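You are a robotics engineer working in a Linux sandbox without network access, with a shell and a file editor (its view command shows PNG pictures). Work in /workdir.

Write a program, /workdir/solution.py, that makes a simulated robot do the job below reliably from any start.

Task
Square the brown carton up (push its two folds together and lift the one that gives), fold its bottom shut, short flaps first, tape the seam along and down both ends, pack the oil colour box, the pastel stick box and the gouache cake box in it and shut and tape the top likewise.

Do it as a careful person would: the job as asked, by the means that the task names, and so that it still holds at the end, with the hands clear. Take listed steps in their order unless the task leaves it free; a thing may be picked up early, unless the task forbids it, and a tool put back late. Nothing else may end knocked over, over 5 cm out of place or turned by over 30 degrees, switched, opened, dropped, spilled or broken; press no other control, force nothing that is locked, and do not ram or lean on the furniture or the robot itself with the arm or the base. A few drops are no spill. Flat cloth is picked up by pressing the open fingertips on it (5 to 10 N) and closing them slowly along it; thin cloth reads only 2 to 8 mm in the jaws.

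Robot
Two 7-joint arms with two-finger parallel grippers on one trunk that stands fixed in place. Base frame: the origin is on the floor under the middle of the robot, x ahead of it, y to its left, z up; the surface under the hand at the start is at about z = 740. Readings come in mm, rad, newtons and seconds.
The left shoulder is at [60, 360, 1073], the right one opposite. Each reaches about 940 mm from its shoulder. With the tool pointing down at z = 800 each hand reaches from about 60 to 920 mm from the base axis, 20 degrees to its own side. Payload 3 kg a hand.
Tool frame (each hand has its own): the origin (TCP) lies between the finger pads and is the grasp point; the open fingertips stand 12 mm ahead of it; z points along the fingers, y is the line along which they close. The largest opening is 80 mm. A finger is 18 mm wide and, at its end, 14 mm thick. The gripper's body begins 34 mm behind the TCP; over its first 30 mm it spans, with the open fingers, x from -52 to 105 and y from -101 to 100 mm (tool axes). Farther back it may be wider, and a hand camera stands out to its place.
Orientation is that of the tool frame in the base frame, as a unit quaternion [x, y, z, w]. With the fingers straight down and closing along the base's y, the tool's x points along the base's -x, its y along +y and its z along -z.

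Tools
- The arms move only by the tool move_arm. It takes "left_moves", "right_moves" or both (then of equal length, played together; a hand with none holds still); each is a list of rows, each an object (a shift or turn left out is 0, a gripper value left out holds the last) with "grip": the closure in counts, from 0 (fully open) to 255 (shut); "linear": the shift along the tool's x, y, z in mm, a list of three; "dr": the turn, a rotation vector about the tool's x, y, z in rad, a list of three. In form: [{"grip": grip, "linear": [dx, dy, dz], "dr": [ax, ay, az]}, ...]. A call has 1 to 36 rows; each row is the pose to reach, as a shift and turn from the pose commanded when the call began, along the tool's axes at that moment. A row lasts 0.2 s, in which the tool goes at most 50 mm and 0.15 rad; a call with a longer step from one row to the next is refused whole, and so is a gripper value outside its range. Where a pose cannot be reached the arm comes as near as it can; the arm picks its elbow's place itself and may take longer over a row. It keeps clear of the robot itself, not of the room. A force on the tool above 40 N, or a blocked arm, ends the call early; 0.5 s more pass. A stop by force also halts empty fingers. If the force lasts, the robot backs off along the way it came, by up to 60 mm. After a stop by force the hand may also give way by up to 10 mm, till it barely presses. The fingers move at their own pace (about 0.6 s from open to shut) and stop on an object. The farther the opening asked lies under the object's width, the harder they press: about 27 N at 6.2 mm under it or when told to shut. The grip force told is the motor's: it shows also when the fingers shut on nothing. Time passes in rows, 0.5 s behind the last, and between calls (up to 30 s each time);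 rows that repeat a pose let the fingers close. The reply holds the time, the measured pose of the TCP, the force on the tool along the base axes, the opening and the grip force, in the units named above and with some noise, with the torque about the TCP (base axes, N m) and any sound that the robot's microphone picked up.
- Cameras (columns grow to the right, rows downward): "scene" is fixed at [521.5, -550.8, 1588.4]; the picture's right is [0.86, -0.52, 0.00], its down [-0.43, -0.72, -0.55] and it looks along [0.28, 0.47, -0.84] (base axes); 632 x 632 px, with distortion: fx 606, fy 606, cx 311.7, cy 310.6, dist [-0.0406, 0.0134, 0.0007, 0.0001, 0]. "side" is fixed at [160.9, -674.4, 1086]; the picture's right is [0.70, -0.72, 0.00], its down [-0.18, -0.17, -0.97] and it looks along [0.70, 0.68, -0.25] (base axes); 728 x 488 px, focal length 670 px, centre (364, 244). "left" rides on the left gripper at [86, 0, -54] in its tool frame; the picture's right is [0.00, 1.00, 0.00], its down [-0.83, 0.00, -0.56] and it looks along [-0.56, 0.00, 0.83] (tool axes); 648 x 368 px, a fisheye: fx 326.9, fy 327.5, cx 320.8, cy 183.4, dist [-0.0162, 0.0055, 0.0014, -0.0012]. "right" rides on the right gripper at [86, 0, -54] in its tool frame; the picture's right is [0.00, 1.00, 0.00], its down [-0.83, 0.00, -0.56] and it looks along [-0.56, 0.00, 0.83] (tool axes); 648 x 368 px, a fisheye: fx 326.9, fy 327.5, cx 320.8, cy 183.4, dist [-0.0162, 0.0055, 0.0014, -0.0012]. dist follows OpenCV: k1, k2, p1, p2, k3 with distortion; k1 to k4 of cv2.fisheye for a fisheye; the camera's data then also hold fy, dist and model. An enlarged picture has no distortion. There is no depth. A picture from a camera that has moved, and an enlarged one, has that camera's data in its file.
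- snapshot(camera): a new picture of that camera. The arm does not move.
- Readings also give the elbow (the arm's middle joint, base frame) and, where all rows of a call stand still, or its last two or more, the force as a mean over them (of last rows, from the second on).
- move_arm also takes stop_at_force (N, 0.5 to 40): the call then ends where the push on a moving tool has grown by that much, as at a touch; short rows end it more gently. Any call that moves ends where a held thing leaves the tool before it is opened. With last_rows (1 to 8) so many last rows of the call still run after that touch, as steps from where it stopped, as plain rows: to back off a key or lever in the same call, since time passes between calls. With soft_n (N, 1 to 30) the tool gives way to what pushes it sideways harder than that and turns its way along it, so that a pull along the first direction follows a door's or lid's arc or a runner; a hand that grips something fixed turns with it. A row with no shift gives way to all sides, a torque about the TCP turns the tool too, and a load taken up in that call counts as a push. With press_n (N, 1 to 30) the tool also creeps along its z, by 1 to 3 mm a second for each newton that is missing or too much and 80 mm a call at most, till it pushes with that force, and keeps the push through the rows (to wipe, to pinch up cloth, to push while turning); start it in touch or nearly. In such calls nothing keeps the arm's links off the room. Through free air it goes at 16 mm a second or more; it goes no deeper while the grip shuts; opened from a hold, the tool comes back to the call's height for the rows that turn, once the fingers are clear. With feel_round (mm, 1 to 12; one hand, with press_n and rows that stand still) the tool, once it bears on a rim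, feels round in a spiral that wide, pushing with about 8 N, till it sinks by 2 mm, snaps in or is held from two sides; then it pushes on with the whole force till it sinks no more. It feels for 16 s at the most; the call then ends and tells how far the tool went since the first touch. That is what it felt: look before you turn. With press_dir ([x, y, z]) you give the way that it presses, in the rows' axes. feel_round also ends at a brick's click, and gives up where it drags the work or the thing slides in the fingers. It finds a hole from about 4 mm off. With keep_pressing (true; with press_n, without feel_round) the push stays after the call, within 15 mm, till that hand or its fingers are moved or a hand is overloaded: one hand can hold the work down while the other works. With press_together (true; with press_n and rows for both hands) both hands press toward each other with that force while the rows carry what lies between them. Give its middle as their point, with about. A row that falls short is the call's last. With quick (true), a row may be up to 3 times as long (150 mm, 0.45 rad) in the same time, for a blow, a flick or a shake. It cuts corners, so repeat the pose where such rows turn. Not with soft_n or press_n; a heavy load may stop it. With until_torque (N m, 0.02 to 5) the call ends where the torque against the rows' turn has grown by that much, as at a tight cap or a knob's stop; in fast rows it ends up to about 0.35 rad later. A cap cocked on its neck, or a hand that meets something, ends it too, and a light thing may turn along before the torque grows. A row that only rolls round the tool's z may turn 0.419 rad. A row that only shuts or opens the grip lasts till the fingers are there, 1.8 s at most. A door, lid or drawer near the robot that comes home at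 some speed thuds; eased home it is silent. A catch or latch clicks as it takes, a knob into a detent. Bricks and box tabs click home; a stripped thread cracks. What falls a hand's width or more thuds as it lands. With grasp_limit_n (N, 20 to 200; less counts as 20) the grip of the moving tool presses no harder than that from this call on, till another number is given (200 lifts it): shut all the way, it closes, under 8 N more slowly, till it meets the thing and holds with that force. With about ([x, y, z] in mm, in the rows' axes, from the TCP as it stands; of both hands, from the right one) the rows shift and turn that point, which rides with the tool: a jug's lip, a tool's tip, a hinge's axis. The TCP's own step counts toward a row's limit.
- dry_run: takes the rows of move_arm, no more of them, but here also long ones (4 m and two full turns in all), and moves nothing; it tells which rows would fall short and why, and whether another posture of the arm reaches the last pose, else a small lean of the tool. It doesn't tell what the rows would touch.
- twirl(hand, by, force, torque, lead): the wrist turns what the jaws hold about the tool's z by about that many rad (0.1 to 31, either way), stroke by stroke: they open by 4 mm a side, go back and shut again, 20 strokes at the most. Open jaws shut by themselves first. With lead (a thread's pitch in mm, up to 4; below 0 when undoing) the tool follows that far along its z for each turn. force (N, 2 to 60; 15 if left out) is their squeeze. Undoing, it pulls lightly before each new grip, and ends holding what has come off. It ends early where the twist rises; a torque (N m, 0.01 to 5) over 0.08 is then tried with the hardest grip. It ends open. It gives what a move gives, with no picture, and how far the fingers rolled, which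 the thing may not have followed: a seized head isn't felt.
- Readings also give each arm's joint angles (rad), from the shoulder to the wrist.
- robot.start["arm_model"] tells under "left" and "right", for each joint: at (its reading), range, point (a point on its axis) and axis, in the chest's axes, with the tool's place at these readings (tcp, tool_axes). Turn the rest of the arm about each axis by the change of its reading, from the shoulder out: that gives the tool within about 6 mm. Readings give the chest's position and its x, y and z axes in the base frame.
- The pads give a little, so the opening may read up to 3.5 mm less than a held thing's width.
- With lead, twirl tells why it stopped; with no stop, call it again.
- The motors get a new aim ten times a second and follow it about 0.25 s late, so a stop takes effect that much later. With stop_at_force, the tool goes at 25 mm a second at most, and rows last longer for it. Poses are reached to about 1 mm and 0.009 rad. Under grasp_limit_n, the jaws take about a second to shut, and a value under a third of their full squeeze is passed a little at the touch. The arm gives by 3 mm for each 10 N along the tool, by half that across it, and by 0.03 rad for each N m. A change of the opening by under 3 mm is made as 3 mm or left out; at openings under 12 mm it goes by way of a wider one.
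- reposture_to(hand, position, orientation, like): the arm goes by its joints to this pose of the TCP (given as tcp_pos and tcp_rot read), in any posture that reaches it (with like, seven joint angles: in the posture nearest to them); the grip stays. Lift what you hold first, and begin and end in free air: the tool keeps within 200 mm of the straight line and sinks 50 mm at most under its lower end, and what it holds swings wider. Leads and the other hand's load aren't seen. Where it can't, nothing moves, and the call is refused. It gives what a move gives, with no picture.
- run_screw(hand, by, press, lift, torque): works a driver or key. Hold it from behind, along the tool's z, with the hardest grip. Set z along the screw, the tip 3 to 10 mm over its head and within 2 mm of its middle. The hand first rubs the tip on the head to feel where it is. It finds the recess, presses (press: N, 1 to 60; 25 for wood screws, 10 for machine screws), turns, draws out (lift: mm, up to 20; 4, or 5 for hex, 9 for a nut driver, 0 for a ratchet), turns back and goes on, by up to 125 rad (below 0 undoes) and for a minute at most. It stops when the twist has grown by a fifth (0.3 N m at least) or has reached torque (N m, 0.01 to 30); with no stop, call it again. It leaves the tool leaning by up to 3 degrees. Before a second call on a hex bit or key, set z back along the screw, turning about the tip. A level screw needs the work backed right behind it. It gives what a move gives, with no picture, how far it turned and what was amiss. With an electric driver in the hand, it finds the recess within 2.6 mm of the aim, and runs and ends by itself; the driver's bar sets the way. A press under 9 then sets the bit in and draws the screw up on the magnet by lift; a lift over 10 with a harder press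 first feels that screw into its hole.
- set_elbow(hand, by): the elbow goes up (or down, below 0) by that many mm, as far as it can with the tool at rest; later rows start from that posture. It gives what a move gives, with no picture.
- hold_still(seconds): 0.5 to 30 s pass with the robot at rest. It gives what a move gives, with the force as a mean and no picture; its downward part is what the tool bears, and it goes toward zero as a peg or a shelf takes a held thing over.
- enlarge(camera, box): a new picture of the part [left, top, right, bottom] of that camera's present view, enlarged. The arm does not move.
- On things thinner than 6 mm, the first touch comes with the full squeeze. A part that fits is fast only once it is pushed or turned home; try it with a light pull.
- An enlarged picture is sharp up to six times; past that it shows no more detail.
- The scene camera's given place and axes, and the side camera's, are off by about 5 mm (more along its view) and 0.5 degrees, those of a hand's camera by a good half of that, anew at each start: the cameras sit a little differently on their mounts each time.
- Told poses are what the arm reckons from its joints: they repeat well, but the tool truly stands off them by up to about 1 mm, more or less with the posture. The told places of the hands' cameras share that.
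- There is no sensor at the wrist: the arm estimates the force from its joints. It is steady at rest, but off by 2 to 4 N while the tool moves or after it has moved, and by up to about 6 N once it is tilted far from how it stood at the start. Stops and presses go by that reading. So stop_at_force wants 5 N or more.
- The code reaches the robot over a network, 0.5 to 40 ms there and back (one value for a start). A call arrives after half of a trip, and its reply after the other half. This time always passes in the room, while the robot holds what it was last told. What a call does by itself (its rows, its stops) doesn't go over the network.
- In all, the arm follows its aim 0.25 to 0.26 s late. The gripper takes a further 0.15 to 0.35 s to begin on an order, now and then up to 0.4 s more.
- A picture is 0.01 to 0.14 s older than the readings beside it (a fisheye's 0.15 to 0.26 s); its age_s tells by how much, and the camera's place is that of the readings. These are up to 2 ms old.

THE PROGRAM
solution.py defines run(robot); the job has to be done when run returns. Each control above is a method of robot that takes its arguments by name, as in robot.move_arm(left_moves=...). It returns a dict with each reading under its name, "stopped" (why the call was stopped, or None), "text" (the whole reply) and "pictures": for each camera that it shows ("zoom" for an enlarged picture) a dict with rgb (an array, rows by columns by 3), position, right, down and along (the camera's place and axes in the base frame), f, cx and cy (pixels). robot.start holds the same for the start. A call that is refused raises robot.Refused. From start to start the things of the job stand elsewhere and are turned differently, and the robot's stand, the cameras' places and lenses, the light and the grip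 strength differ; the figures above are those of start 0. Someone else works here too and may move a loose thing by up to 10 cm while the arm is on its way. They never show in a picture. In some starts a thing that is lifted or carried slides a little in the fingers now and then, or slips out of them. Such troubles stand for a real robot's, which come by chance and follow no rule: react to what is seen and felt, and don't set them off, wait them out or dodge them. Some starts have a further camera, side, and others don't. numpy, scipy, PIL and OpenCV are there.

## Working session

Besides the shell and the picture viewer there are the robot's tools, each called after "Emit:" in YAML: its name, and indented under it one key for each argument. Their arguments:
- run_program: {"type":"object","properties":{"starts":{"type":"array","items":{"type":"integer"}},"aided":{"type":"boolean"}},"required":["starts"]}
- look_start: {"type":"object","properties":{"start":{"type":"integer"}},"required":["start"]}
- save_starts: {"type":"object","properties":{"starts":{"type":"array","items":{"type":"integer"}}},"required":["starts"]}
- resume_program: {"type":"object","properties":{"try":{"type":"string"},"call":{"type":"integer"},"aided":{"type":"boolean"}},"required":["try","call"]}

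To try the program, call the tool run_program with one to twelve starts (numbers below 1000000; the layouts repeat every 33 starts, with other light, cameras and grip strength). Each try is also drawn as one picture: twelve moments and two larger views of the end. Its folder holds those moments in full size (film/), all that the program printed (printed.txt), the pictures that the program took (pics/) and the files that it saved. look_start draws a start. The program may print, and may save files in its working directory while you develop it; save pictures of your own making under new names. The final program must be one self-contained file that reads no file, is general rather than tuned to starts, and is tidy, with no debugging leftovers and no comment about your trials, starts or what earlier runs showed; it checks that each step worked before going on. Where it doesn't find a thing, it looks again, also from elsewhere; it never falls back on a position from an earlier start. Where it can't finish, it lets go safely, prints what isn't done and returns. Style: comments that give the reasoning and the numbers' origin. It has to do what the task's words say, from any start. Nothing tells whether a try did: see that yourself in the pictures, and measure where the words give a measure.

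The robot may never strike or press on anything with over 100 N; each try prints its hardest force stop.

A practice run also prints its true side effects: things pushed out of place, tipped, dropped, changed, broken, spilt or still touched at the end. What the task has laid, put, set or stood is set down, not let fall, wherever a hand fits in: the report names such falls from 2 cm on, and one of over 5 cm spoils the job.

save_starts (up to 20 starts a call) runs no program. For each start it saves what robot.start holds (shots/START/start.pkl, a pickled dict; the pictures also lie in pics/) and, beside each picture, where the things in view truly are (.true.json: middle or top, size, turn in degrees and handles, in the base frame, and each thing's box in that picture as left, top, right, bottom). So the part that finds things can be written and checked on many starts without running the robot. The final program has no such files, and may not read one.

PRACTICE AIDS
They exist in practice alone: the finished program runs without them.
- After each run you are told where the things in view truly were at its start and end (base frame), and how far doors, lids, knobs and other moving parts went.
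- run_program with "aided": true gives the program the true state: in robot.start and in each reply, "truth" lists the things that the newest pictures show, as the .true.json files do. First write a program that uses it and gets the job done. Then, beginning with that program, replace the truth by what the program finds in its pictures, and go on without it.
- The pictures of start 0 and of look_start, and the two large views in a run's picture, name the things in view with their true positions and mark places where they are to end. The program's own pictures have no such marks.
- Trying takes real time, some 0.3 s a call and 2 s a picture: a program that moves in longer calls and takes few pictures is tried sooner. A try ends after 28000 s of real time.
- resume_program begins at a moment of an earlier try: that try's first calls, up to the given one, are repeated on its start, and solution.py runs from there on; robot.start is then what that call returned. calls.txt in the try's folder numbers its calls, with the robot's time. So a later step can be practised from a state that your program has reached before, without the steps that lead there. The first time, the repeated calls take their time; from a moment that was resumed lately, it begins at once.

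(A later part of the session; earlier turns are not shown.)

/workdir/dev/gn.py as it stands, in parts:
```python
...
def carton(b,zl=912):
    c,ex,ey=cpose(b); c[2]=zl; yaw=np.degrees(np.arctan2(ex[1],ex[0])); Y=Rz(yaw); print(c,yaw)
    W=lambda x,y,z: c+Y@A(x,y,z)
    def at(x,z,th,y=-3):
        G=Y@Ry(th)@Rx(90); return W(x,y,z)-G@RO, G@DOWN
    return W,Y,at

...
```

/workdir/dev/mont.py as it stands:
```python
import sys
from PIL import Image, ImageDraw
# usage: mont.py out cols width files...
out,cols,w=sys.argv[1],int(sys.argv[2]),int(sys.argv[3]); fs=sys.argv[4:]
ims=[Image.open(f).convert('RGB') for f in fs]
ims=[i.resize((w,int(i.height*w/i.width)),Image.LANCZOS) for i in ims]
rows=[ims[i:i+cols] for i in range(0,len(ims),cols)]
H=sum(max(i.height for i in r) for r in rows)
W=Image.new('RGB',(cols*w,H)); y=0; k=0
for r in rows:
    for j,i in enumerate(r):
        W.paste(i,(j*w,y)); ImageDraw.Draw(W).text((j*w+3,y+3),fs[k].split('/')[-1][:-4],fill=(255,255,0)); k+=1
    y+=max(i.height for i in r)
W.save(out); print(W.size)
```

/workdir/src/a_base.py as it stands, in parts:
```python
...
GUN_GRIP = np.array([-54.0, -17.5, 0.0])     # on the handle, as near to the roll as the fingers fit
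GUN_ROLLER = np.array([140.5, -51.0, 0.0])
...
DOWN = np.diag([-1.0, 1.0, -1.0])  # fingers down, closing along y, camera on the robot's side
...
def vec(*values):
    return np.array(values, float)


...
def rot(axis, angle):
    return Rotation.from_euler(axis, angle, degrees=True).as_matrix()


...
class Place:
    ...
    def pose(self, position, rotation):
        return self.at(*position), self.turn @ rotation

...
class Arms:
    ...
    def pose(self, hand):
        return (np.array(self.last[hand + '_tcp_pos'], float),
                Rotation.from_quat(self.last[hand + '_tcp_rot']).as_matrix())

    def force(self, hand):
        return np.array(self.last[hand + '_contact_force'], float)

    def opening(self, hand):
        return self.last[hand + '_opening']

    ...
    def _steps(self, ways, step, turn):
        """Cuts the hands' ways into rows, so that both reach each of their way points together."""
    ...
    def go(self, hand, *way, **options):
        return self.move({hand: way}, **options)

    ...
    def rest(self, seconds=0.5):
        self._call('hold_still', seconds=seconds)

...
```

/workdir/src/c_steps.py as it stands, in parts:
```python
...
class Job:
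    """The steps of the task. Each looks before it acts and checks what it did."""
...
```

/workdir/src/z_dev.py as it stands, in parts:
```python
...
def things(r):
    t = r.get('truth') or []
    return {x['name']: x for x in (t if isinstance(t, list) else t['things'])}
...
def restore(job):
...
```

```bash
cd /workdir; ls runs | tail -5; tail -n 30 runs/052*/log.txt | cut -c1-260
```

```text
048_start23
049_start23
050_start23
051_start23
052_start23
241.2 _run_module_as_main:203 L[ 592.2   70.5 1166.9]F[ 0.  -0.1  0.9]o80m82 C[636   5 864] y174.0 t90 phi87 b 58 57 1 0 t -0 0 2 1
242.4 make_way:645 R[ 546.  -323.5 1111.5]F[-0.8  2.   1.7]o80m50 C[636   5 864] y174.0 t90 phi87 b 58 57 1 0 t -0 nan 2 1
244.8 fold_long_flaps:754 L[ 628.5  -37.4 1031.8]F[ 1.3 -0.9  2.6]o80m73 C[636   5 864] y174.0 t90 phi87 b 58 57 1 0 t -0 0 2 1
245.9 fold_long_flaps:756 L[628.4 -37.8 974.1]F[1.3 0.5 2. ]o80m69 C[636   5 864] y174.0 t90 phi87 b 58 57 1 0 t -0 0 2 1
247.6 fold_long_flaps:757 L[628.2 -37.7 922.1]F[0.2 0.9 5.9]o80m66 C[636   4 864] y174.0 t90 phi87 b 90 90 -0 -0 t -0 0 2 1
249.3 fold_long_flaps:758 R[ 685.2 -162.1 1059.1]F[ 0.4 -0.7  2.1]o3m69 C[636   4 864] y174.0 t90 phi87 b 90 90 -0 -0 t -0 0 2 1
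250.2 fold_long_flaps:760 R[ 684.5 -162.9 1007.8]F[ 1.7 -0.2  3.4]o3m67 C[636   4 864] y174.0 t90 phi87 b 90 90 -0 -0 t -0 0 1 1
253.3 fold_long_flaps:761 R[ 690.  -116.3  982.8]F[ 0.5 -2.3  8.3]o3m69 C[636   5 864] y174.0 t90 phi87 b 90 90 38 -0 t -0 0 1 2
256.6 fold_long_flaps:762 L[ 578.6   54.5 1062.5]F[ 1.6 -0.2  1.5]o80m69 C[636   5 864] y174.0 t90 phi87 b 88 83 38 -0 t -0 0 1 2
260.1 fold_long_flaps:764 R[692.7 -91.7 927.5]F[-2.   0.5 16.4]o3m71 C[636   3 864] y174.0 t90 phi87 b 90 90 90 -0 t -0 0 2 0
262.7 fold_long_flaps:765 L[ 543.9   13.6 1053.6]F[0.8 0.6 1.8]o1m47 C[636   3 864] y174.0 t90 phi87 b 90 90 90 -0 t -0 0 2 0
263.4 fold_long_flaps:767 L[ 542.1   14.  1013. ]F[ 1.8 -0.4  2.4]o1m45 C[636   3 864] y174.0 t90 phi87 b 90 90 90 -0 t -0 0 2 0
268.1 fold_long_flaps:768 L[535.2 -58.9 954.7]F[1.2 1.9 6.2]o1m42 C[636   2 864] y174.0 t90 phi87 b 90 90 90 69 t -0 0 3 -0
269.4 fold_long_flaps:770 R[691.8 -96.3 948.5]F[ 0.5 -2.1  2.4]o3m71 C[636   2 864] y174.0 t90 phi87 b 89 89 72 70 t -0 0 3 -0
270.6 fold_long_flaps:771 R[ 683.1 -176.  1036.9]F[1.9 0.2 2.2]o3m67 C[635   2 864] y174.0 t90 phi87 b 89 89 70 70 t -0 0 3 -0
272.4 fold_long_flaps:772 L[535.2 -63.4 932.7]F[0.  2.5 7.8]o1m39 C[635   1 864] y174.0 t90 phi87 b 90 90 86 87 t -0 0 4 -0
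273.2 fold_long_flaps:773 L[535.2 -63.6 928.1]F[ 0.8  2.6 10.7]o0m38 C[635   0 864] y174.0 t90 phi87 b 90 90 90 90 t -0 0 4 -1
275.0 hover:314 R[ 559.6 -205.5 1166. ]F[0.  1.2 0. ]o79m63 C[635   0 864] y174.0 t90 phi87 b 90 90 90 90 t -0 0 4 -1
278.1 take_gun:781 R[ 653.9 -492.9  956.2]F[-0.9  0.9  2.5]o60m63 C[635   0 864] y174.0 t90 phi87 b 90 90 90 90 t -0 nan 4 -1
279.8 take_gun:786 R[ 654.4 -491.6  812.1]F[-1.2  1.9  2.8]o60m62 C[635   0 864] y174.0 t90 phi87 b 90 90 90 90 t -0 nan 4 -1
282.1 take_gun:788 R[ 653.4 -492.5  768.5]F[-0.8  1.1  3.3]o60m63 C[635   0 864] y174.0 t90 phi87 b 90 90 90 90 t -0 nan 4 -1
283.1 take_gun:789 R[ 653.  -492.3  768.5]F[-0.6  1.3  3.3]o22m63 C[635   0 864] y174.0 t90 phi87 b 90 90 90 90 t -0 nan 4 -1
284.7 take_gun:793 R[ 652.9 -491.7  877.9]F[ 1.2  1.4 -2.3]o22m62 C[635   0 864] y174.0 t90 phi87 b 90 90 90 90 t -0 nan 4 -1
290.1 tape:830 R[ 780.9 -183.5 1147.8]F[1.7 1.5 3.8]o0m63 C[637  -1 864] y174.0 t90 phi87 b 90 90 88 88 t -0 0 2 1 heard: thud stopped in row 25 (left hand): the force on the tool passed its limit at 40 N (the readings are from after the stop); the commanded p
```

```bash
cd /workdir; tail -n 1 runs/052*/log.txt; tail -n 12 runs/052*/calls.txt | cut -c1-400; grep -E "tape:|take_gun" runs/051*/log.txt | cut -c1-200 | head; ls runs/052*; cat runs/052*/printed.txt | tail -20
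```

```text
290.1 tape:830 R[ 780.9 -183.5 1147.8]F[1.7 1.5 3.8]o0m63 C[637  -1 864] y174.0 t90 phi87 b 90 90 88 88 t -0 0 2 1 heard: thud stopped in row 25 (left hand): the force on the tool passed its limit at 40 N (the readings are from after the stop); the commanded pose is 
170 270.6 s move_arm
171 272.4 s move_arm
172 273.2 s move_arm
173 275.0 s move_arm
174 275.0 s snapshot
175 278.1 s move_arm
176 278.1 s snapshot
177 279.8 s move_arm
178 282.1 s move_arm
179 283.1 s move_arm
180 284.7 s move_arm
181 290.1 s move_arm
272.2 take_gun:775 R[ 652.6 -492.9  958.5]F[1.2 3.8 2.6]o60m63 C[640  -4 864] y170.0 t90 phi88 b 90 90 90 90 t -0 nan 0 0
274.0 take_gun:780 R[ 653.4 -492.4  813.9]F[-0.4  0.8  1.3]o60m62 C[640  -4 864] y170.0 t90 phi88 b 90 90 90 90 t -0 nan 0 1
276.3 take_gun:782 R[ 654.  -492.8  768.7]F[0.4 1.5 2.1]o60m62 C[640  -4 864] y170.0 t90 phi88 b 90 90 90 90 t -0 nan 0 1
278.0 take_gun:783 R[ 653.6 -492.7  769. ]F[-0.9  2.9  6.1]o22m62 C[640  -4 864] y170.0 t90 phi88 b 90 90 90 90 t -0 nan 0 1
279.5 take_gun:787 R[ 653.7 -492.7  878.5]F[-0.8  0.9 -4.2]o22m62 C[640  -4 864] y170.0 t90 phi88 b 90 90 90 90 t -0 nan 0 1
285.4 tape:824 R[ 784.6  -91.6 1127.3]F[ 1.8  1.3 -0.6]o22m65 C[640  -4 864] y170.0 t90 phi88 b 90 90 90 90 t -0 nan 0 0
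286.7 tape:825 R[ 780.   -91.3 1051.9]F[ 1.8 -0.7  0.5]o22m60 C[640  -4 864] y170.0 t90 phi88 b 90 90 90 90 t -0 nan 0 0
288.2 tape:827 R[ 758.4  -90.3 1053.2]F[ 8.2 -0.9 -0.1]o22m64 C[640  -4 864] y170.0 t90 phi88 b 90 90 90 90 t -0 nan 0 0
290.5 tape:828 R[ 758.3  -90.6 1102.4]F[ 5.5 -1.  -2.4]o22m68 C[640  -4 864] y170.0 t90 phi88 b 90 90 90 90 t -0 nan 0 0 heard: rip, rip
292.6 tape:829 R[ 741.8  -88.7 1121.7]F[ 8.6 -1.5 10.5]o22m71 C[640  -4 864] y170.0 t90 phi88 b 90 90 90 90 t -0 nan 0 0 heard: rip
calls.txt
film
film.png
log.txt
obs
pics
printed.txt
solution.py
restored centre mismatch 0.6
  t=275 standing [624. -76. 912.] yaw -5.9 skew -2.3 [90.  90.  90.1 90.3]
== longs at t=275.0
== gun at t=284.7
Traceback (most recent call last):
  File "solution.py", line 1014, in run
    f(); keep(job, n)
    ~^^
  File "solution.py", line 830, in tape
    arms.go('right', gun_at(160, 60, 30, -250), gun_at(150, 40, 85, -100), gun_at(145, 20, 85), step=35, turn=7)
    ~~~~~~~^^^^^^^^^^^^^^^^^^^^^^^^^^^^^^^^^^^^^^^^^^^^^^^^^^^^^^^^^^^^^^^^^^^^^^^^^^^^^^^^^^^^^^^^^^^^^^^^^^^^^
  File "solution.py", line 208, in go
    return self.move({hand: way}, **options)
           ~~~~~~~~~^^^^^^^^^^^^^^^^^^^^^^^^
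  File "solution.py", line 204, in move
    raise Trouble(stopped) if stopped else OutOfReach('a pose was out of reach')
<run_path>.Trouble: stopped in row 25 (left hand): the force on the tool passed its limit at 40 N (the readings are from after the stop); the commanded pose is now the measured one
```

```bash
cd /workdir; ls runs/052*/film runs/052*/pics; python3 dev/mont.py tmp/a.png 3 1500 $(ls runs/052*/film/* | tail -6)
```

```text
runs/052_start23/film:
00_139s.png
01_147s.png
02_157s.png
03_181s.png
04_191s.png
05_202s.png
06_214s.png
07_226s.png
08_239s.png
09_268s.png
10_283s.png
11_290s.png

runs/052_start23/pics:
190_right.json
190_right.png
211_right.json
211_right.png
213_right.json
213_right.png
(4500, 1874)
```

View /workdir/tmp/a.png

```text
read_image /workdir/tmp/a.png failed: ret.returncode=1, ret.stderr=b'convert: the picture is 4500x1874 pixels; each side may be at most 4096\n'
```

```bash
cd /workdir; python3 dev/mont.py tmp/a.png 2 750 $(ls runs/052*/film/* | tail -2)
```

```text
(1500, 468)
```

View /workdir/tmp/a.png

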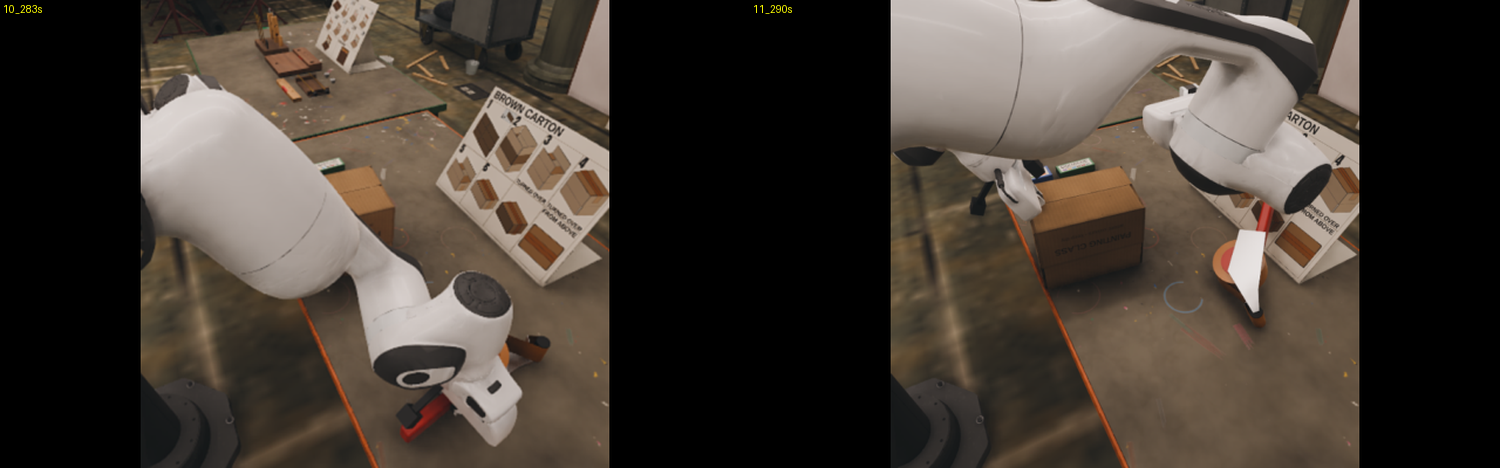

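```bash
cd /workdir; grep -l "left the tool" runs/*/log.txt runs/*/printed.txt 2>/dev/null; for r in 043 044; do grep -B3 -A2 "left the tool" runs/${r}*/log.txt | sed 's/  */ /g' | cut -c1-330; done
cat > dev/x1.py <<'E'

def run(robot):
    job = Job(robot); arms = job.arms; restore(job); carton = job.carton
    def gun_at(x, z, pitch, y=-3.0):
        turn = rot('y', pitch) @ rot('x', 90)
        return carton.pose(vec(x, y, z) - turn @ (GUN_ROLLER - GUN_GRIP), turn @ DOWN)
    steps = arms._steps({'right': [gun_at(160, 60, 30, -250), gun_at(150, 40, 85, -100), gun_at(145, 20, 85)]}, 35, 7)
    robot.snapshot(camera='scene')
    for i in range(0, len(steps), 3):
        try:
            arms.go('right', *[s['right'] for s in steps[i:i + 3]], step=45, turn=8)
        except Trouble as e:
            print('trouble', e)
        g = things(arms.last).get('red tape gun', {})
        print(i, arms.last['t'], arms.pose('right')[0], arms.opening('right'), arms.force('right'), arms.force('left'), g.get('centre'), g.get('yaw'), g.get('tilt'), np.degrees(arms.last['right_joint angles']).astype(int), arms.last['right_elbow'], arms.heard)
        if arms.opening('right') < 5: break
    arms.rest(2); robot.snapshot(camera='scene')
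E
dev/m "" dev/x1.py
```

```text
runs/044_start23/log.txt
runs/016_start23/printed.txt
runs/029_start23/printed.txt
runs/030_start23/printed.txt
70.0 pick:424 L[777.4 130.2 795.1]F[0.6 0.4 1.5]o71m43 C[675 -85 742] y-90.0 t0 phinan b -0 0 0 0 t -0 0 0 0
71.7 pick:425 L[777.2 129.7 763.3]F[ 0.8 -1. 0.6]o71m40 C[675 -85 742] y-90.0 t0 phinan b -0 0 0 0 t -0 0 0 0
73.8 pick:426 L[777. 129.7 763.2]F[ 0.9 -0.9 0.5]o50m40 C[675 -85 742] y-90.0 t0 phinan b -0 0 0 0 t -0 0 0 0
75.3 pick:430 L[776.9 129.6 812.4]F[ 1.1 -0.3 0.8]o38m45 C[675 -85 742] y-90.0 t0 phinan b -0 0 0 0 t -0 0 0 0 stopped in row 4 (left hand): the held thing left the tool; the commanded pose is now the measured one
76.4 pick:434 L[776.9 129.6 812.4]F[ 1.1 -0.2 0.7]o70m45 C[675 -85 742] y-90.0 t0 phinan b -0 0 0 0 t -0 0 0 0
77.3 pick:435 L[777.1 130.8 861.7]F[-0.1 -1.2 0.9]o70m50 C[675 -85 742] y-90.0 t0 phi2 b -0 0 0 0 t nan 0 0 0
```

Emit:
resume_program:
  try: "052_start23"
  call: 180
  aided: true

```text
start 23: the program ran to its end; ended at 297 s after 12 calls; force stops 0; side effects: cp carton back bottom is still touched; cp carton front bottom is still touched; cp gun is still touched; picture: runs/053_start23/film.png
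truly, at the start (base frame, mm): brown carton middle [675.0, -85.0, 742.0], turned -90.0 degrees; oil colour box middle [626.0, 223.0, 755.0], turned 42.0 degrees; brown carton inside top [633.0, -85.0, 818.0], turned -90.0 degrees; pastel stick box middle [867.0, 157.0, 753.0], turned 64.0 degrees; gouache cake box middle [730.0, 188.0, 751.0], turned -84.0 degrees; brown carton back bottom flap middle [589.0, -235.0, 751.0], turned to 0.0 degrees (shut 90.0, open 0.0); brown carton front bottom flap middle [589.0, -85.0, 742.0], turned to 0.0 degrees (shut 90.0, open 0.0); brown carton back wall middle [675.0, -235.0, 751.0], turned to 178.0 degrees (shut 90.0, open 0.0); brown carton right bottom flap middle [593.0, -270.0, 744.0], turned to -0.0 degrees (shut 90.0, open 0.0); brown carton left bottom flap middle [593.0, -50.0, 748.0], turned to 0.0 degrees (shut 90.0, open 0.0); brown carton right wall middle [675.0, -270.0, 744.0], turned to 2.0 degrees (shut 90.0, open 0.0); brown carton left wall middle [675.0, -50.0, 748.0], turned to 2.0 degrees (shut 90.0, open 0.0); brown carton back top flap middle [761.0, -235.0, 751.0], turned to 0.0 degrees (shut 90.0, open 0.0); brown carton front top flap middle [761.0, -85.0, 742.0], turned to 0.0 degrees (shut 90.0, open 0.0); brown carton right top flap middle [757.0, -270.0, 744.0], turned to -0.0 degrees (shut 90.0, open 0.0); brown carton left top flap middle [757.0, -50.0, 748.0], turned to 0.0 degrees (shut 90.0, open 0.0)
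truly, at the end (base frame, mm): brown carton middle [636.0, 0.0, 864.0], turned 174.0 degrees; oil colour box middle [584.0, 254.0, 755.0], turned 0.0 degrees; brown carton inside top [628.0, -76.0, 906.0], turned 174.0 degrees; pastel stick box middle [582.0, 359.0, 753.0], turned 0.0 degrees; gouache cake box middle [726.0, 255.0, 751.0], turned 0.0 degrees; brown carton right bottom flap middle [551.0, -70.0, 908.0], turned to 90.0 degrees (shut 90.0, open 0.0); brown carton right wall middle [513.0, -65.0, 864.0], turned to 87.4 degrees (shut 90.0, open 0.0); red tape gun middle [809.0, -98.0, 1075.0], turned -7.0 degrees; brown carton back bottom flap middle [617.0, -114.0, 912.0], turned to 90.1 degrees (shut 90.0, open 0.0); brown carton front bottom flap middle [632.0, -38.0, 912.0], turned to 90.3 degrees (shut 90.0, open 0.0); brown carton back wall middle [613.0, -152.0, 864.0], turned to 92.6 degrees (shut 90.0, open 0.0); brown carton right top flap middle [513.0, -64.0, 781.0], turned to -0.1 degrees (shut 90.0, open 0.0); brown carton left bottom flap middle [698.0, -82.0, 908.0], turned to 90.0 degrees (shut 90.0, open 0.0); brown carton back top flap middle [613.0, -149.0, 778.0], turned to 4.0 degrees (shut 90.0, open 0.0); brown carton front top flap middle [636.0, 0.0, 778.0], turned to -0.5 degrees (shut 90.0, open 0.0); brown carton left wall middle [736.0, -88.0, 864.0], turned to 87.4 degrees (shut 90.0, open 0.0)
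truly, parts that move: brown carton back bottom flap turns from 90 (shut) to 0 (open) degrees: 0 at the start, -0.1 to 90.3 on the way, 90.1 at the end; brown carton front bottom flap turns from 90 (shut) to 0 (open) degrees: 0 at the start, -0.2 to 90.3 on the way, 90.3 at the end; brown carton back wall turns from 90 (shut) to 0 (open) degrees: 178 at the start, 92.6 to 178 on the way, 92.6 at the end; brown carton right bottom flap turns from 90 (shut) to 0 (open) degrees: -0 at the start, -0 to 90.1 on the way, 90 at the end; brown carton left bottom flap turns from 90 (shut) to 0 (open) degrees: 0 at the start, 0 to 90.2 on the way, 90 at the end; brown carton right wall turns from 90 (shut) to 0 (open) degrees: 2 at the start, 2 to 87.4 on the way, 87.4 at the end; brown carton left wall turns from 90 (shut) to 0 (open) degrees: 2 at the start, 2 to 87.4 on the way, 87.4 at the end; brown carton back top flap turns from 90 (shut) to 0 (open) degrees: 0 at the start, 0 to 4.4 on the way, 4 at the end
restored gun mismatch 0.3
0 285.8 [ 644.1 -459.3  922.2] 22.0 [ 0.4 -1.  -2.9] [ 1.4  1.1 11.2] [698.0, -440.0, 924.0] 3.0 18 [-13  22   0 109  19  58 -27] [252.2, -406.0, 1332.8] 
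3 286.9 [ 636.  -425.7  965.7] 22.0 [-0.2 -1.9 -3.3] [ 1.3  1.8 11.2] [692.0, -414.0, 968.0] -2.0 37 [-18  21   2 106  33  73 -26] [244.1, -417.9, 1337.0] 
6 288.0 [ 626.6 -391.7 1010.5] 22.0 [ 0.6 -1.3 -1.3] [ 1.6  0.9 10.9] [683.0, -387.0, 1010.0] -6.0 55 [-22  19   4 106  47  84 -22] [234.1, -425.0, 1342.1] 
9 289.1 [ 617.3 -358.4 1054.1] 22.0 [ 1.6 -0.3 -0.8] [ 1.7  1.5 10.6] [674.0, -360.0, 1049.0] -7.0 73 [-25  17   6 111  62  92 -18] [221.0, -427.0, 1349.1] 
12 290.2 [ 608.3 -324.8 1097.9] 22.0 [ 1.3 -0.6 -1.1] [ 1.4  1.2 11. ] [664.0, -331.0, 1086.0] -6.0 90 [-27  13   8 119  79  97 -13] [202.1, -419.1, 1361.1] 
15 291.5 [ 673.4 -275.1 1116.1] 22.0 [ 0.9 -1.   1.2] [ 0.9  0.9 11.1] [721.0, -280.0, 1086.0] -6.0 90 [-22  19  11 108  83  91  12] [235.1, -413.9, 1344.1] 
18 292.6 [ 738.6 -225.4 1135.2] 22.0 [ 1.8 -0.9  1.4] [ 1.2  0.4 11.2] [772.0, -229.0, 1090.0] -7.0 90 [-16  27  13  95  85  85  39] [272.8, -404.9, 1317.2] 
21 293.7 [ 784.  -160.  1140.5] 22.0 [ 0.4 -1.9 -1.2] [ 1.1  0.5 11.1] [806.0, -163.0, 1089.0] -8.0 90 [-10  35  15  83  85  78  57] [306.1, -385.0, 1285.9] 
24 294.6 [ 787.7  -96.2 1126.2] 22.0 [ 2.1 -0.1 -1.1] [ 1.6  0.3 10.9] [810.0, -99.0, 1075.0] -8.0 90 [-6 37 17 81 87 72 56] [317.1, -363.1, 1275.0]
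```

```bash
cd /workdir; cat > dev/x1.py <<'E'

def run(robot):
    job = Job(robot); arms = job.arms; restore(job); carton = job.carton
    def gun_at(x, z, pitch, y=-3.0):
        turn = rot('y', pitch) @ rot('x', 90)
        return carton.pose(vec(x, y, z) - turn @ (GUN_ROLLER - GUN_GRIP), turn @ DOWN)
    try:
        arms.go('right', gun_at(160, 60, 30, -250), gun_at(150, 40, 85, -100), gun_at(145, 20, 85), step=35, turn=7)
    except Trouble as e:
        print('trouble', e)
    print(arms.last['text'])
    arms.rest(2); r = robot.snapshot(camera='scene'); print(things(r).get('red tape gun'))
E
dev/m "" dev/x1.py
```

```text
(no output)
```

Emit:
resume_program:
  try: "052_start23"
  call: 180
  aided: true

```text
start 23: the program ran to its end; ended at 293 s after 3 calls; force stops 0; side effects: cp carton back bottom is still touched; cp carton front bottom is still touched; cp gun is still touched; picture: runs/054_start23/film.png
truly, at the start (base frame, mm): brown carton middle [675.0, -85.0, 742.0], turned -90.0 degrees; oil colour box middle [626.0, 223.0, 755.0], turned 42.0 degrees; brown carton inside top [633.0, -85.0, 818.0], turned -90.0 degrees; pastel stick box middle [867.0, 157.0, 753.0], turned 64.0 degrees; gouache cake box middle [730.0, 188.0, 751.0], turned -84.0 degrees; brown carton back bottom flap middle [589.0, -235.0, 751.0], turned to 0.0 degrees (shut 90.0, open 0.0); brown carton front bottom flap middle [589.0, -85.0, 742.0], turned to 0.0 degrees (shut 90.0, open 0.0); brown carton back wall middle [675.0, -235.0, 751.0], turned to 178.0 degrees (shut 90.0, open 0.0); brown carton right bottom flap middle [593.0, -270.0, 744.0], turned to -0.0 degrees (shut 90.0, open 0.0); brown carton left bottom flap middle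 [593.0, -50.0, 748.0], turned to 0.0 degrees (shut 90.0, open 0.0); brown carton right wall middle [675.0, -270.0, 744.0], turned to 2.0 degrees (shut 90.0, open 0.0); brown carton left wall middle [675.0, -50.0, 748.0], turned to 2.0 degrees (shut 90.0, open 0.0); brown carton back top flap middle [761.0, -235.0, 751.0], turned to 0.0 degrees (shut 90.0, open 0.0); brown carton front top flap middle [761.0, -85.0, 742.0], turned to 0.0 degrees (shut 90.0, open 0.0); brown carton right top flap middle [757.0, -270.0, 744.0], turned to -0.0 degrees (shut 90.0, open 0.0); brown carton left top flap middle [757.0, -50.0, 748.0], turned to 0.0 degrees (shut 90.0, open 0.0)
truly, at the end (base frame, mm): brown carton middle [636.0, 0.0, 864.0], turned 174.0 degrees; oil colour box middle [584.0, 254.0, 755.0], turned 0.0 degrees; brown carton inside top [628.0, -77.0, 906.0], turned 174.0 degrees; pastel stick box middle [582.0, 359.0, 753.0], turned 0.0 degrees; gouache cake box middle [726.0, 255.0, 751.0], turned 0.0 degrees; brown carton right bottom flap middle [551.0, -70.0, 908.0], turned to 90.0 degrees (shut 90.0, open 0.0); brown carton right wall middle [513.0, -65.0, 864.0], turned to 87.4 degrees (shut 90.0, open 0.0); red tape gun middle [809.0, -98.0, 1075.0], turned -4.0 degrees; brown carton back bottom flap middle [617.0, -114.0, 912.0], turned to 90.1 degrees (shut 90.0, open 0.0); brown carton front bottom flap middle [632.0, -38.0, 912.0], turned to 90.3 degrees (shut 90.0, open 0.0); brown carton back wall middle [613.0, -152.0, 864.0], turned to 92.6 degrees (shut 90.0, open 0.0); brown carton right top flap middle [513.0, -64.0, 781.0], turned to -0.1 degrees (shut 90.0, open 0.0); brown carton left bottom flap middle [698.0, -82.0, 908.0], turned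 to 90.0 degrees (shut 90.0, open 0.0); brown carton back top flap middle [614.0, -149.0, 778.0], turned to 4.0 degrees (shut 90.0, open 0.0); brown carton front top flap middle [636.0, 0.0, 778.0], turned to -0.5 degrees (shut 90.0, open 0.0); brown carton left wall middle [736.0, -88.0, 864.0], turned to 87.4 degrees (shut 90.0, open 0.0)
truly, parts that move: brown carton back bottom flap turns from 90 (shut) to 0 (open) degrees: 0 at the start, 0 to 90.1 on the way, 90.1 at the end; brown carton front bottom flap turns from 90 (shut) to 0 (open) degrees: 0 at the start, 0 to 90.3 on the way, 90.3 at the end; brown carton back wall turns from 90 (shut) to 0 (open) degrees: 178 at the start, 92.6 to 178 on the way, 92.6 at the end; brown carton right bottom flap turns from 90 (shut) to 0 (open) degrees: -0 at the start, -0 to 90 on the way, 90 at the end; brown carton left bottom flap turns from 90 (shut) to 0 (open) degrees: 0 at the start, 0 to 90 on the way, 90 at the end; brown carton right wall turns from 90 (shut) to 0 (open) degrees: 2 at the start, 2 to 87.4 on the way, 87.4 at the end; brown carton left wall turns from 90 (shut) to 0 (open) degrees: 2 at the start, 2 to 87.4 on the way, 87.4 at the end; brown carton back top flap turns from 90 (shut) to 0 (open) degrees: 0 at the start, 0 to 4.3 on the way, 4 at the end
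restored gun mismatch 0.3
t: 290.4
left_tcp_pos: [535.5, -63.5, 928.0]
left_tcp_rot: [0.051, 0.964, -0.018, 0.261]
left_contact_force: [1.2, 0.3, 10.8]
left_moment: [-0.03, -0.02, -0.02]
left_opening: 0.8
left_grasp_force: 0.1
left_joint angles: [0.588, 0.346, 0.138, 2.105, -0.969, 0.405, 1.452]
left_elbow: [207.0, 249.0, 1342.9]
right_tcp_pos: [787.1, -96.2, 1126.2]
right_tcp_rot: [0.505, 0.493, 0.547, -0.45]
right_contact_force: [1.5, -0.5, -0.8]
right_moment: [-0.33, 0.09, 0.7]
right_opening: 22.0
right_grasp_force: 43.3
right_joint angles: [-0.11, 0.658, 0.304, 1.426, 1.527, 1.272, 0.977]
right_elbow: [317.2, -363.0, 1274.8]
right joints allow a turn about the tool's z of: [1.047, -4.538]
chest position: [0.0, -0.1, 1073.0]
chest axes: [[1.0, 0.0001, 0.0001], [-0.0001, 1.0, 0.0001], [-0.0001, -0.0001, 1.0]]
{'name': 'red tape gun', 'centre': [809.0, -98.0, 1075.0], 'size': [307.0, 125.0, 58.0], 'yaw': -4.0, 'tilt': 90, 'foot_top_z': [917.0, 1234.0], 'handles': [[784.0, -96.0, 1167.0]]}
```

```bash
cd /workdir; python3 -c "
from PIL import Image
im=Image.open('runs/052_start23/film.png'); print(im.size)
w,h=im.size
im.crop((0,int(h*0.55),w,h)).resize((1400,int(1400*(h*0.45)/w))).save('tmp/a.png')"
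```

```text
(1280, 1000)
```

View /workdir/tmp/a.png

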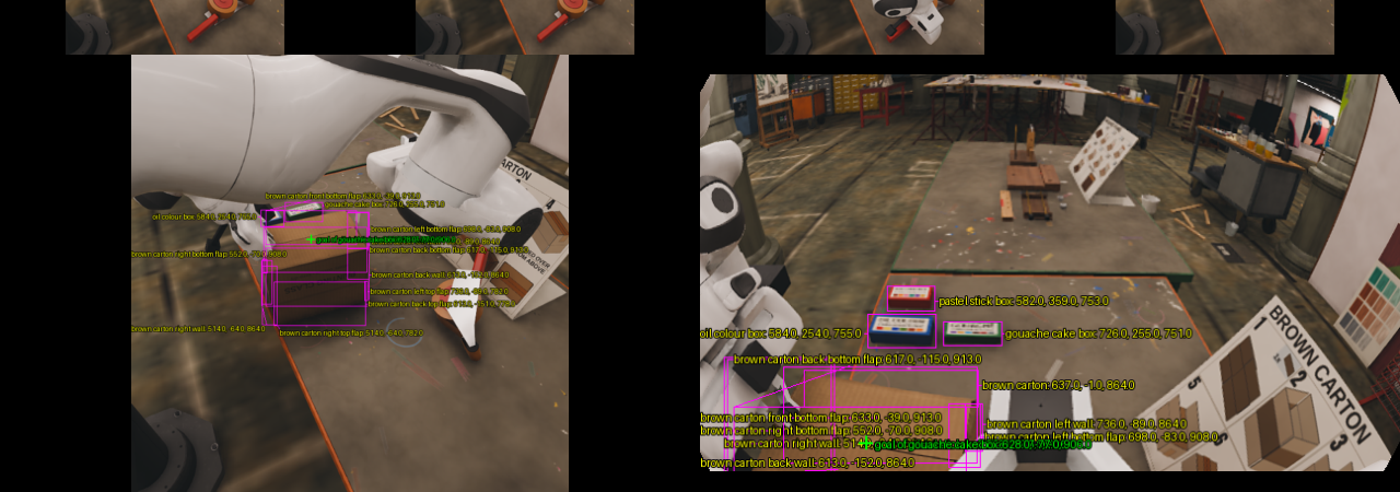

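```bash
cd /workdir; dev/m
```

```text
(no output)
```

Emit:
resume_program:
  try: "052_start23"
  call: 180
  aided: true

```text
start 23: the program ran to its end; ended at 641 s after 202 calls; force stops 0; side effects: none; picture: runs/055_start23/film.png
truly, at the start (base frame, mm): brown carton middle [675.0, -85.0, 742.0], turned -90.0 degrees; oil colour box middle [626.0, 223.0, 755.0], turned 42.0 degrees; brown carton inside top [633.0, -85.0, 818.0], turned -90.0 degrees; pastel stick box middle [867.0, 157.0, 753.0], turned 64.0 degrees; gouache cake box middle [730.0, 188.0, 751.0], turned -84.0 degrees; brown carton back bottom flap middle [589.0, -235.0, 751.0], turned to 0.0 degrees (shut 90.0, open 0.0); brown carton front bottom flap middle [589.0, -85.0, 742.0], turned to 0.0 degrees (shut 90.0, open 0.0); brown carton back wall middle [675.0, -235.0, 751.0], turned to 178.0 degrees (shut 90.0, open 0.0); brown carton right bottom flap middle [593.0, -270.0, 744.0], turned to -0.0 degrees (shut 90.0, open 0.0); brown carton left bottom flap middle [593.0, -50.0, 748.0], turned to 0.0 degrees (shut 90.0, open 0.0); brown carton right wall middle [675.0, -270.0, 744.0], turned to 2.0 degrees (shut 90.0, open 0.0); brown carton left wall middle [675.0, -50.0, 748.0], turned to 2.0 degrees (shut 90.0, open 0.0); brown carton back top flap middle [761.0, -235.0, 751.0], turned to 0.0 degrees (shut 90.0, open 0.0); brown carton front top flap middle [761.0, -85.0, 742.0], turned to 0.0 degrees (shut 90.0, open 0.0); brown carton right top flap middle [757.0, -270.0, 744.0], turned to -0.0 degrees (shut 90.0, open 0.0); brown carton left top flap middle [757.0, -50.0, 748.0], turned to 0.0 degrees (shut 90.0, open 0.0)
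truly, at the end (base frame, mm): brown carton middle [634.0, 2.0, 790.0], turned -5.0 degrees; oil colour box middle [630.0, -75.0, 758.0], turned 85.0 degrees; pastel stick box middle [630.0, -73.0, 786.0], turned 85.0 degrees; gouache cake box middle [630.0, -75.0, 810.0], turned 85.0 degrees; brown carton front top flap middle [631.0, -36.0, 838.0], turned to 90.3 degrees (shut 90.0, open 0.0); brown carton back top flap middle [625.0, -113.0, 838.0], turned to 90.3 degrees (shut 90.0, open 0.0); brown carton left top flap middle [555.0, -68.0, 834.0], turned to 90.0 degrees (shut 90.0, open 0.0); brown carton back wall middle [621.0, -151.0, 790.0], turned to 90.4 degrees (shut 90.0, open 0.0); brown carton right top flap middle [701.0, -82.0, 834.0], turned to 90.0 degrees (shut 90.0, open 0.0); brown carton left wall middle [517.0, -65.0, 790.0], turned to 89.6 degrees (shut 90.0, open 0.0); brown carton front bottom flap middle [631.0, -36.0, 742.0], turned to 90.0 degrees (shut 90.0, open 0.0); brown carton back bottom flap middle [625.0, -113.0, 742.0], turned to 90.0 degrees (shut 90.0, open 0.0); brown carton right wall middle [739.0, -85.0, 790.0], turned to 89.6 degrees (shut 90.0, open 0.0); brown carton right bottom flap middle [701.0, -82.0, 745.0], turned to 89.7 degrees (shut 90.0, open 0.0); red tape gun middle [703.0, -469.0, 769.0], turned 10.0 degrees
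truly, parts that move: brown carton back bottom flap turns from 90 (shut) to 0 (open) degrees: 0 at the start, 0 to 90.3 on the way, 90 at the end; brown carton front bottom flap turns from 90 (shut) to 0 (open) degrees: 0 at the start, 0 to 90.3 on the way, 90 at the end; brown carton back wall turns from 90 (shut) to 0 (open) degrees: 178 at the start, 90.4 to 178 on the way, 90.4 at the end; brown carton right bottom flap turns from 90 (shut) to 0 (open) degrees: -0 at the start, -0 to 90 on the way, 89.7 at the end; brown carton left bottom flap turns from 90 (shut) to 0 (open) degrees: 0 at the start, 0 to 90 on the way, 89.7 at the end; brown carton right wall turns from 90 (shut) to 0 (open) degrees: 2 at the start, 2 to 89.6 on the way, 89.6 at the end; brown carton left wall turns from 90 (shut) to 0 (open) degrees: 2 at the start, 2 to 89.6 on the way, 89.6 at the end; brown carton back top flap turns from 90 (shut) to 0 (open) degrees: 0 at the start, -52.5 to 90.3 on the way, 90.3 at the end
restored gun mismatch 0.3
== tape at t=326.4
  t=343 standing [624. -74. 912.] yaw -5.7 skew -2.6 [90.  90.  90.3 90.3]
== back at t=343.4
  t=371 standing [626.5 -75.5 837.8] yaw -5.9 skew 2.5 [ 0.1 -0.1  1.3  0.7]
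== flip at t=370.6
  t=379 standing [626.5 -75.5 837.8] yaw -5.9 skew 2.5 [  0.1  -0.1 -23.2 -23.1]
== spread at t=379.2
  t=407 standing [626.5 -75.5 837.8] yaw -5.9 skew 2.5 [  0.1  -0.1 -23.2 -23.1]
  t=436 standing [626.5 -75.5 837.8] yaw -5.9 skew 2.5 [  0.1  -0.1 -23.2 -23.1]
  t=463 standing [626.5 -75.5 837.8] yaw -5.9 skew 2.5 [  0.1  -0.1 -23.2 -23.1]
  t=474 standing [626.5 -75.5 837.8] yaw -5.9 skew 2.5 [ 0.1 -0.1 -3.7 -4.6]
== pack at t=474.0
  t=488 standing [625.5 -76.5 837.8] yaw -6.4 skew 2.3 [ 0.1 43.5 -3.7 -4.6]
  t=500 standing [625.5 -76.5 837.8] yaw -6.4 skew 2.3 [ 0.1 57.3 -3.7 -4.6]
  t=516 standing [625.5 -76.5 837.8] yaw -6.4 skew 2.3 [44.2 57.3 -3.7 -4.6]
  t=528 standing [625.  -76.5 837.8] yaw -6.1 skew 2.4 [58.1 57.3 -3.7 -4.6]
== shorts2 at t=528.4
  t=539 standing [623.  -75.  837.8] yaw -6.1 skew 0.1 [58.1 57.3 -3.7 -4.5]
== centre2 at t=539.2
  t=574 standing [622.5 -75.5 837.8] yaw -5.9 skew 0.3 [90.  90.  90.3 90.1]
== longs2 at t=573.9
== gun2 at t=583.9
== tape2 at t=622.6
  t=641 standing [627.5 -74.5 837.8] yaw -5.1 skew 0.3 [90.  90.  90.3 90.3]
== back2 at t=640.9
```

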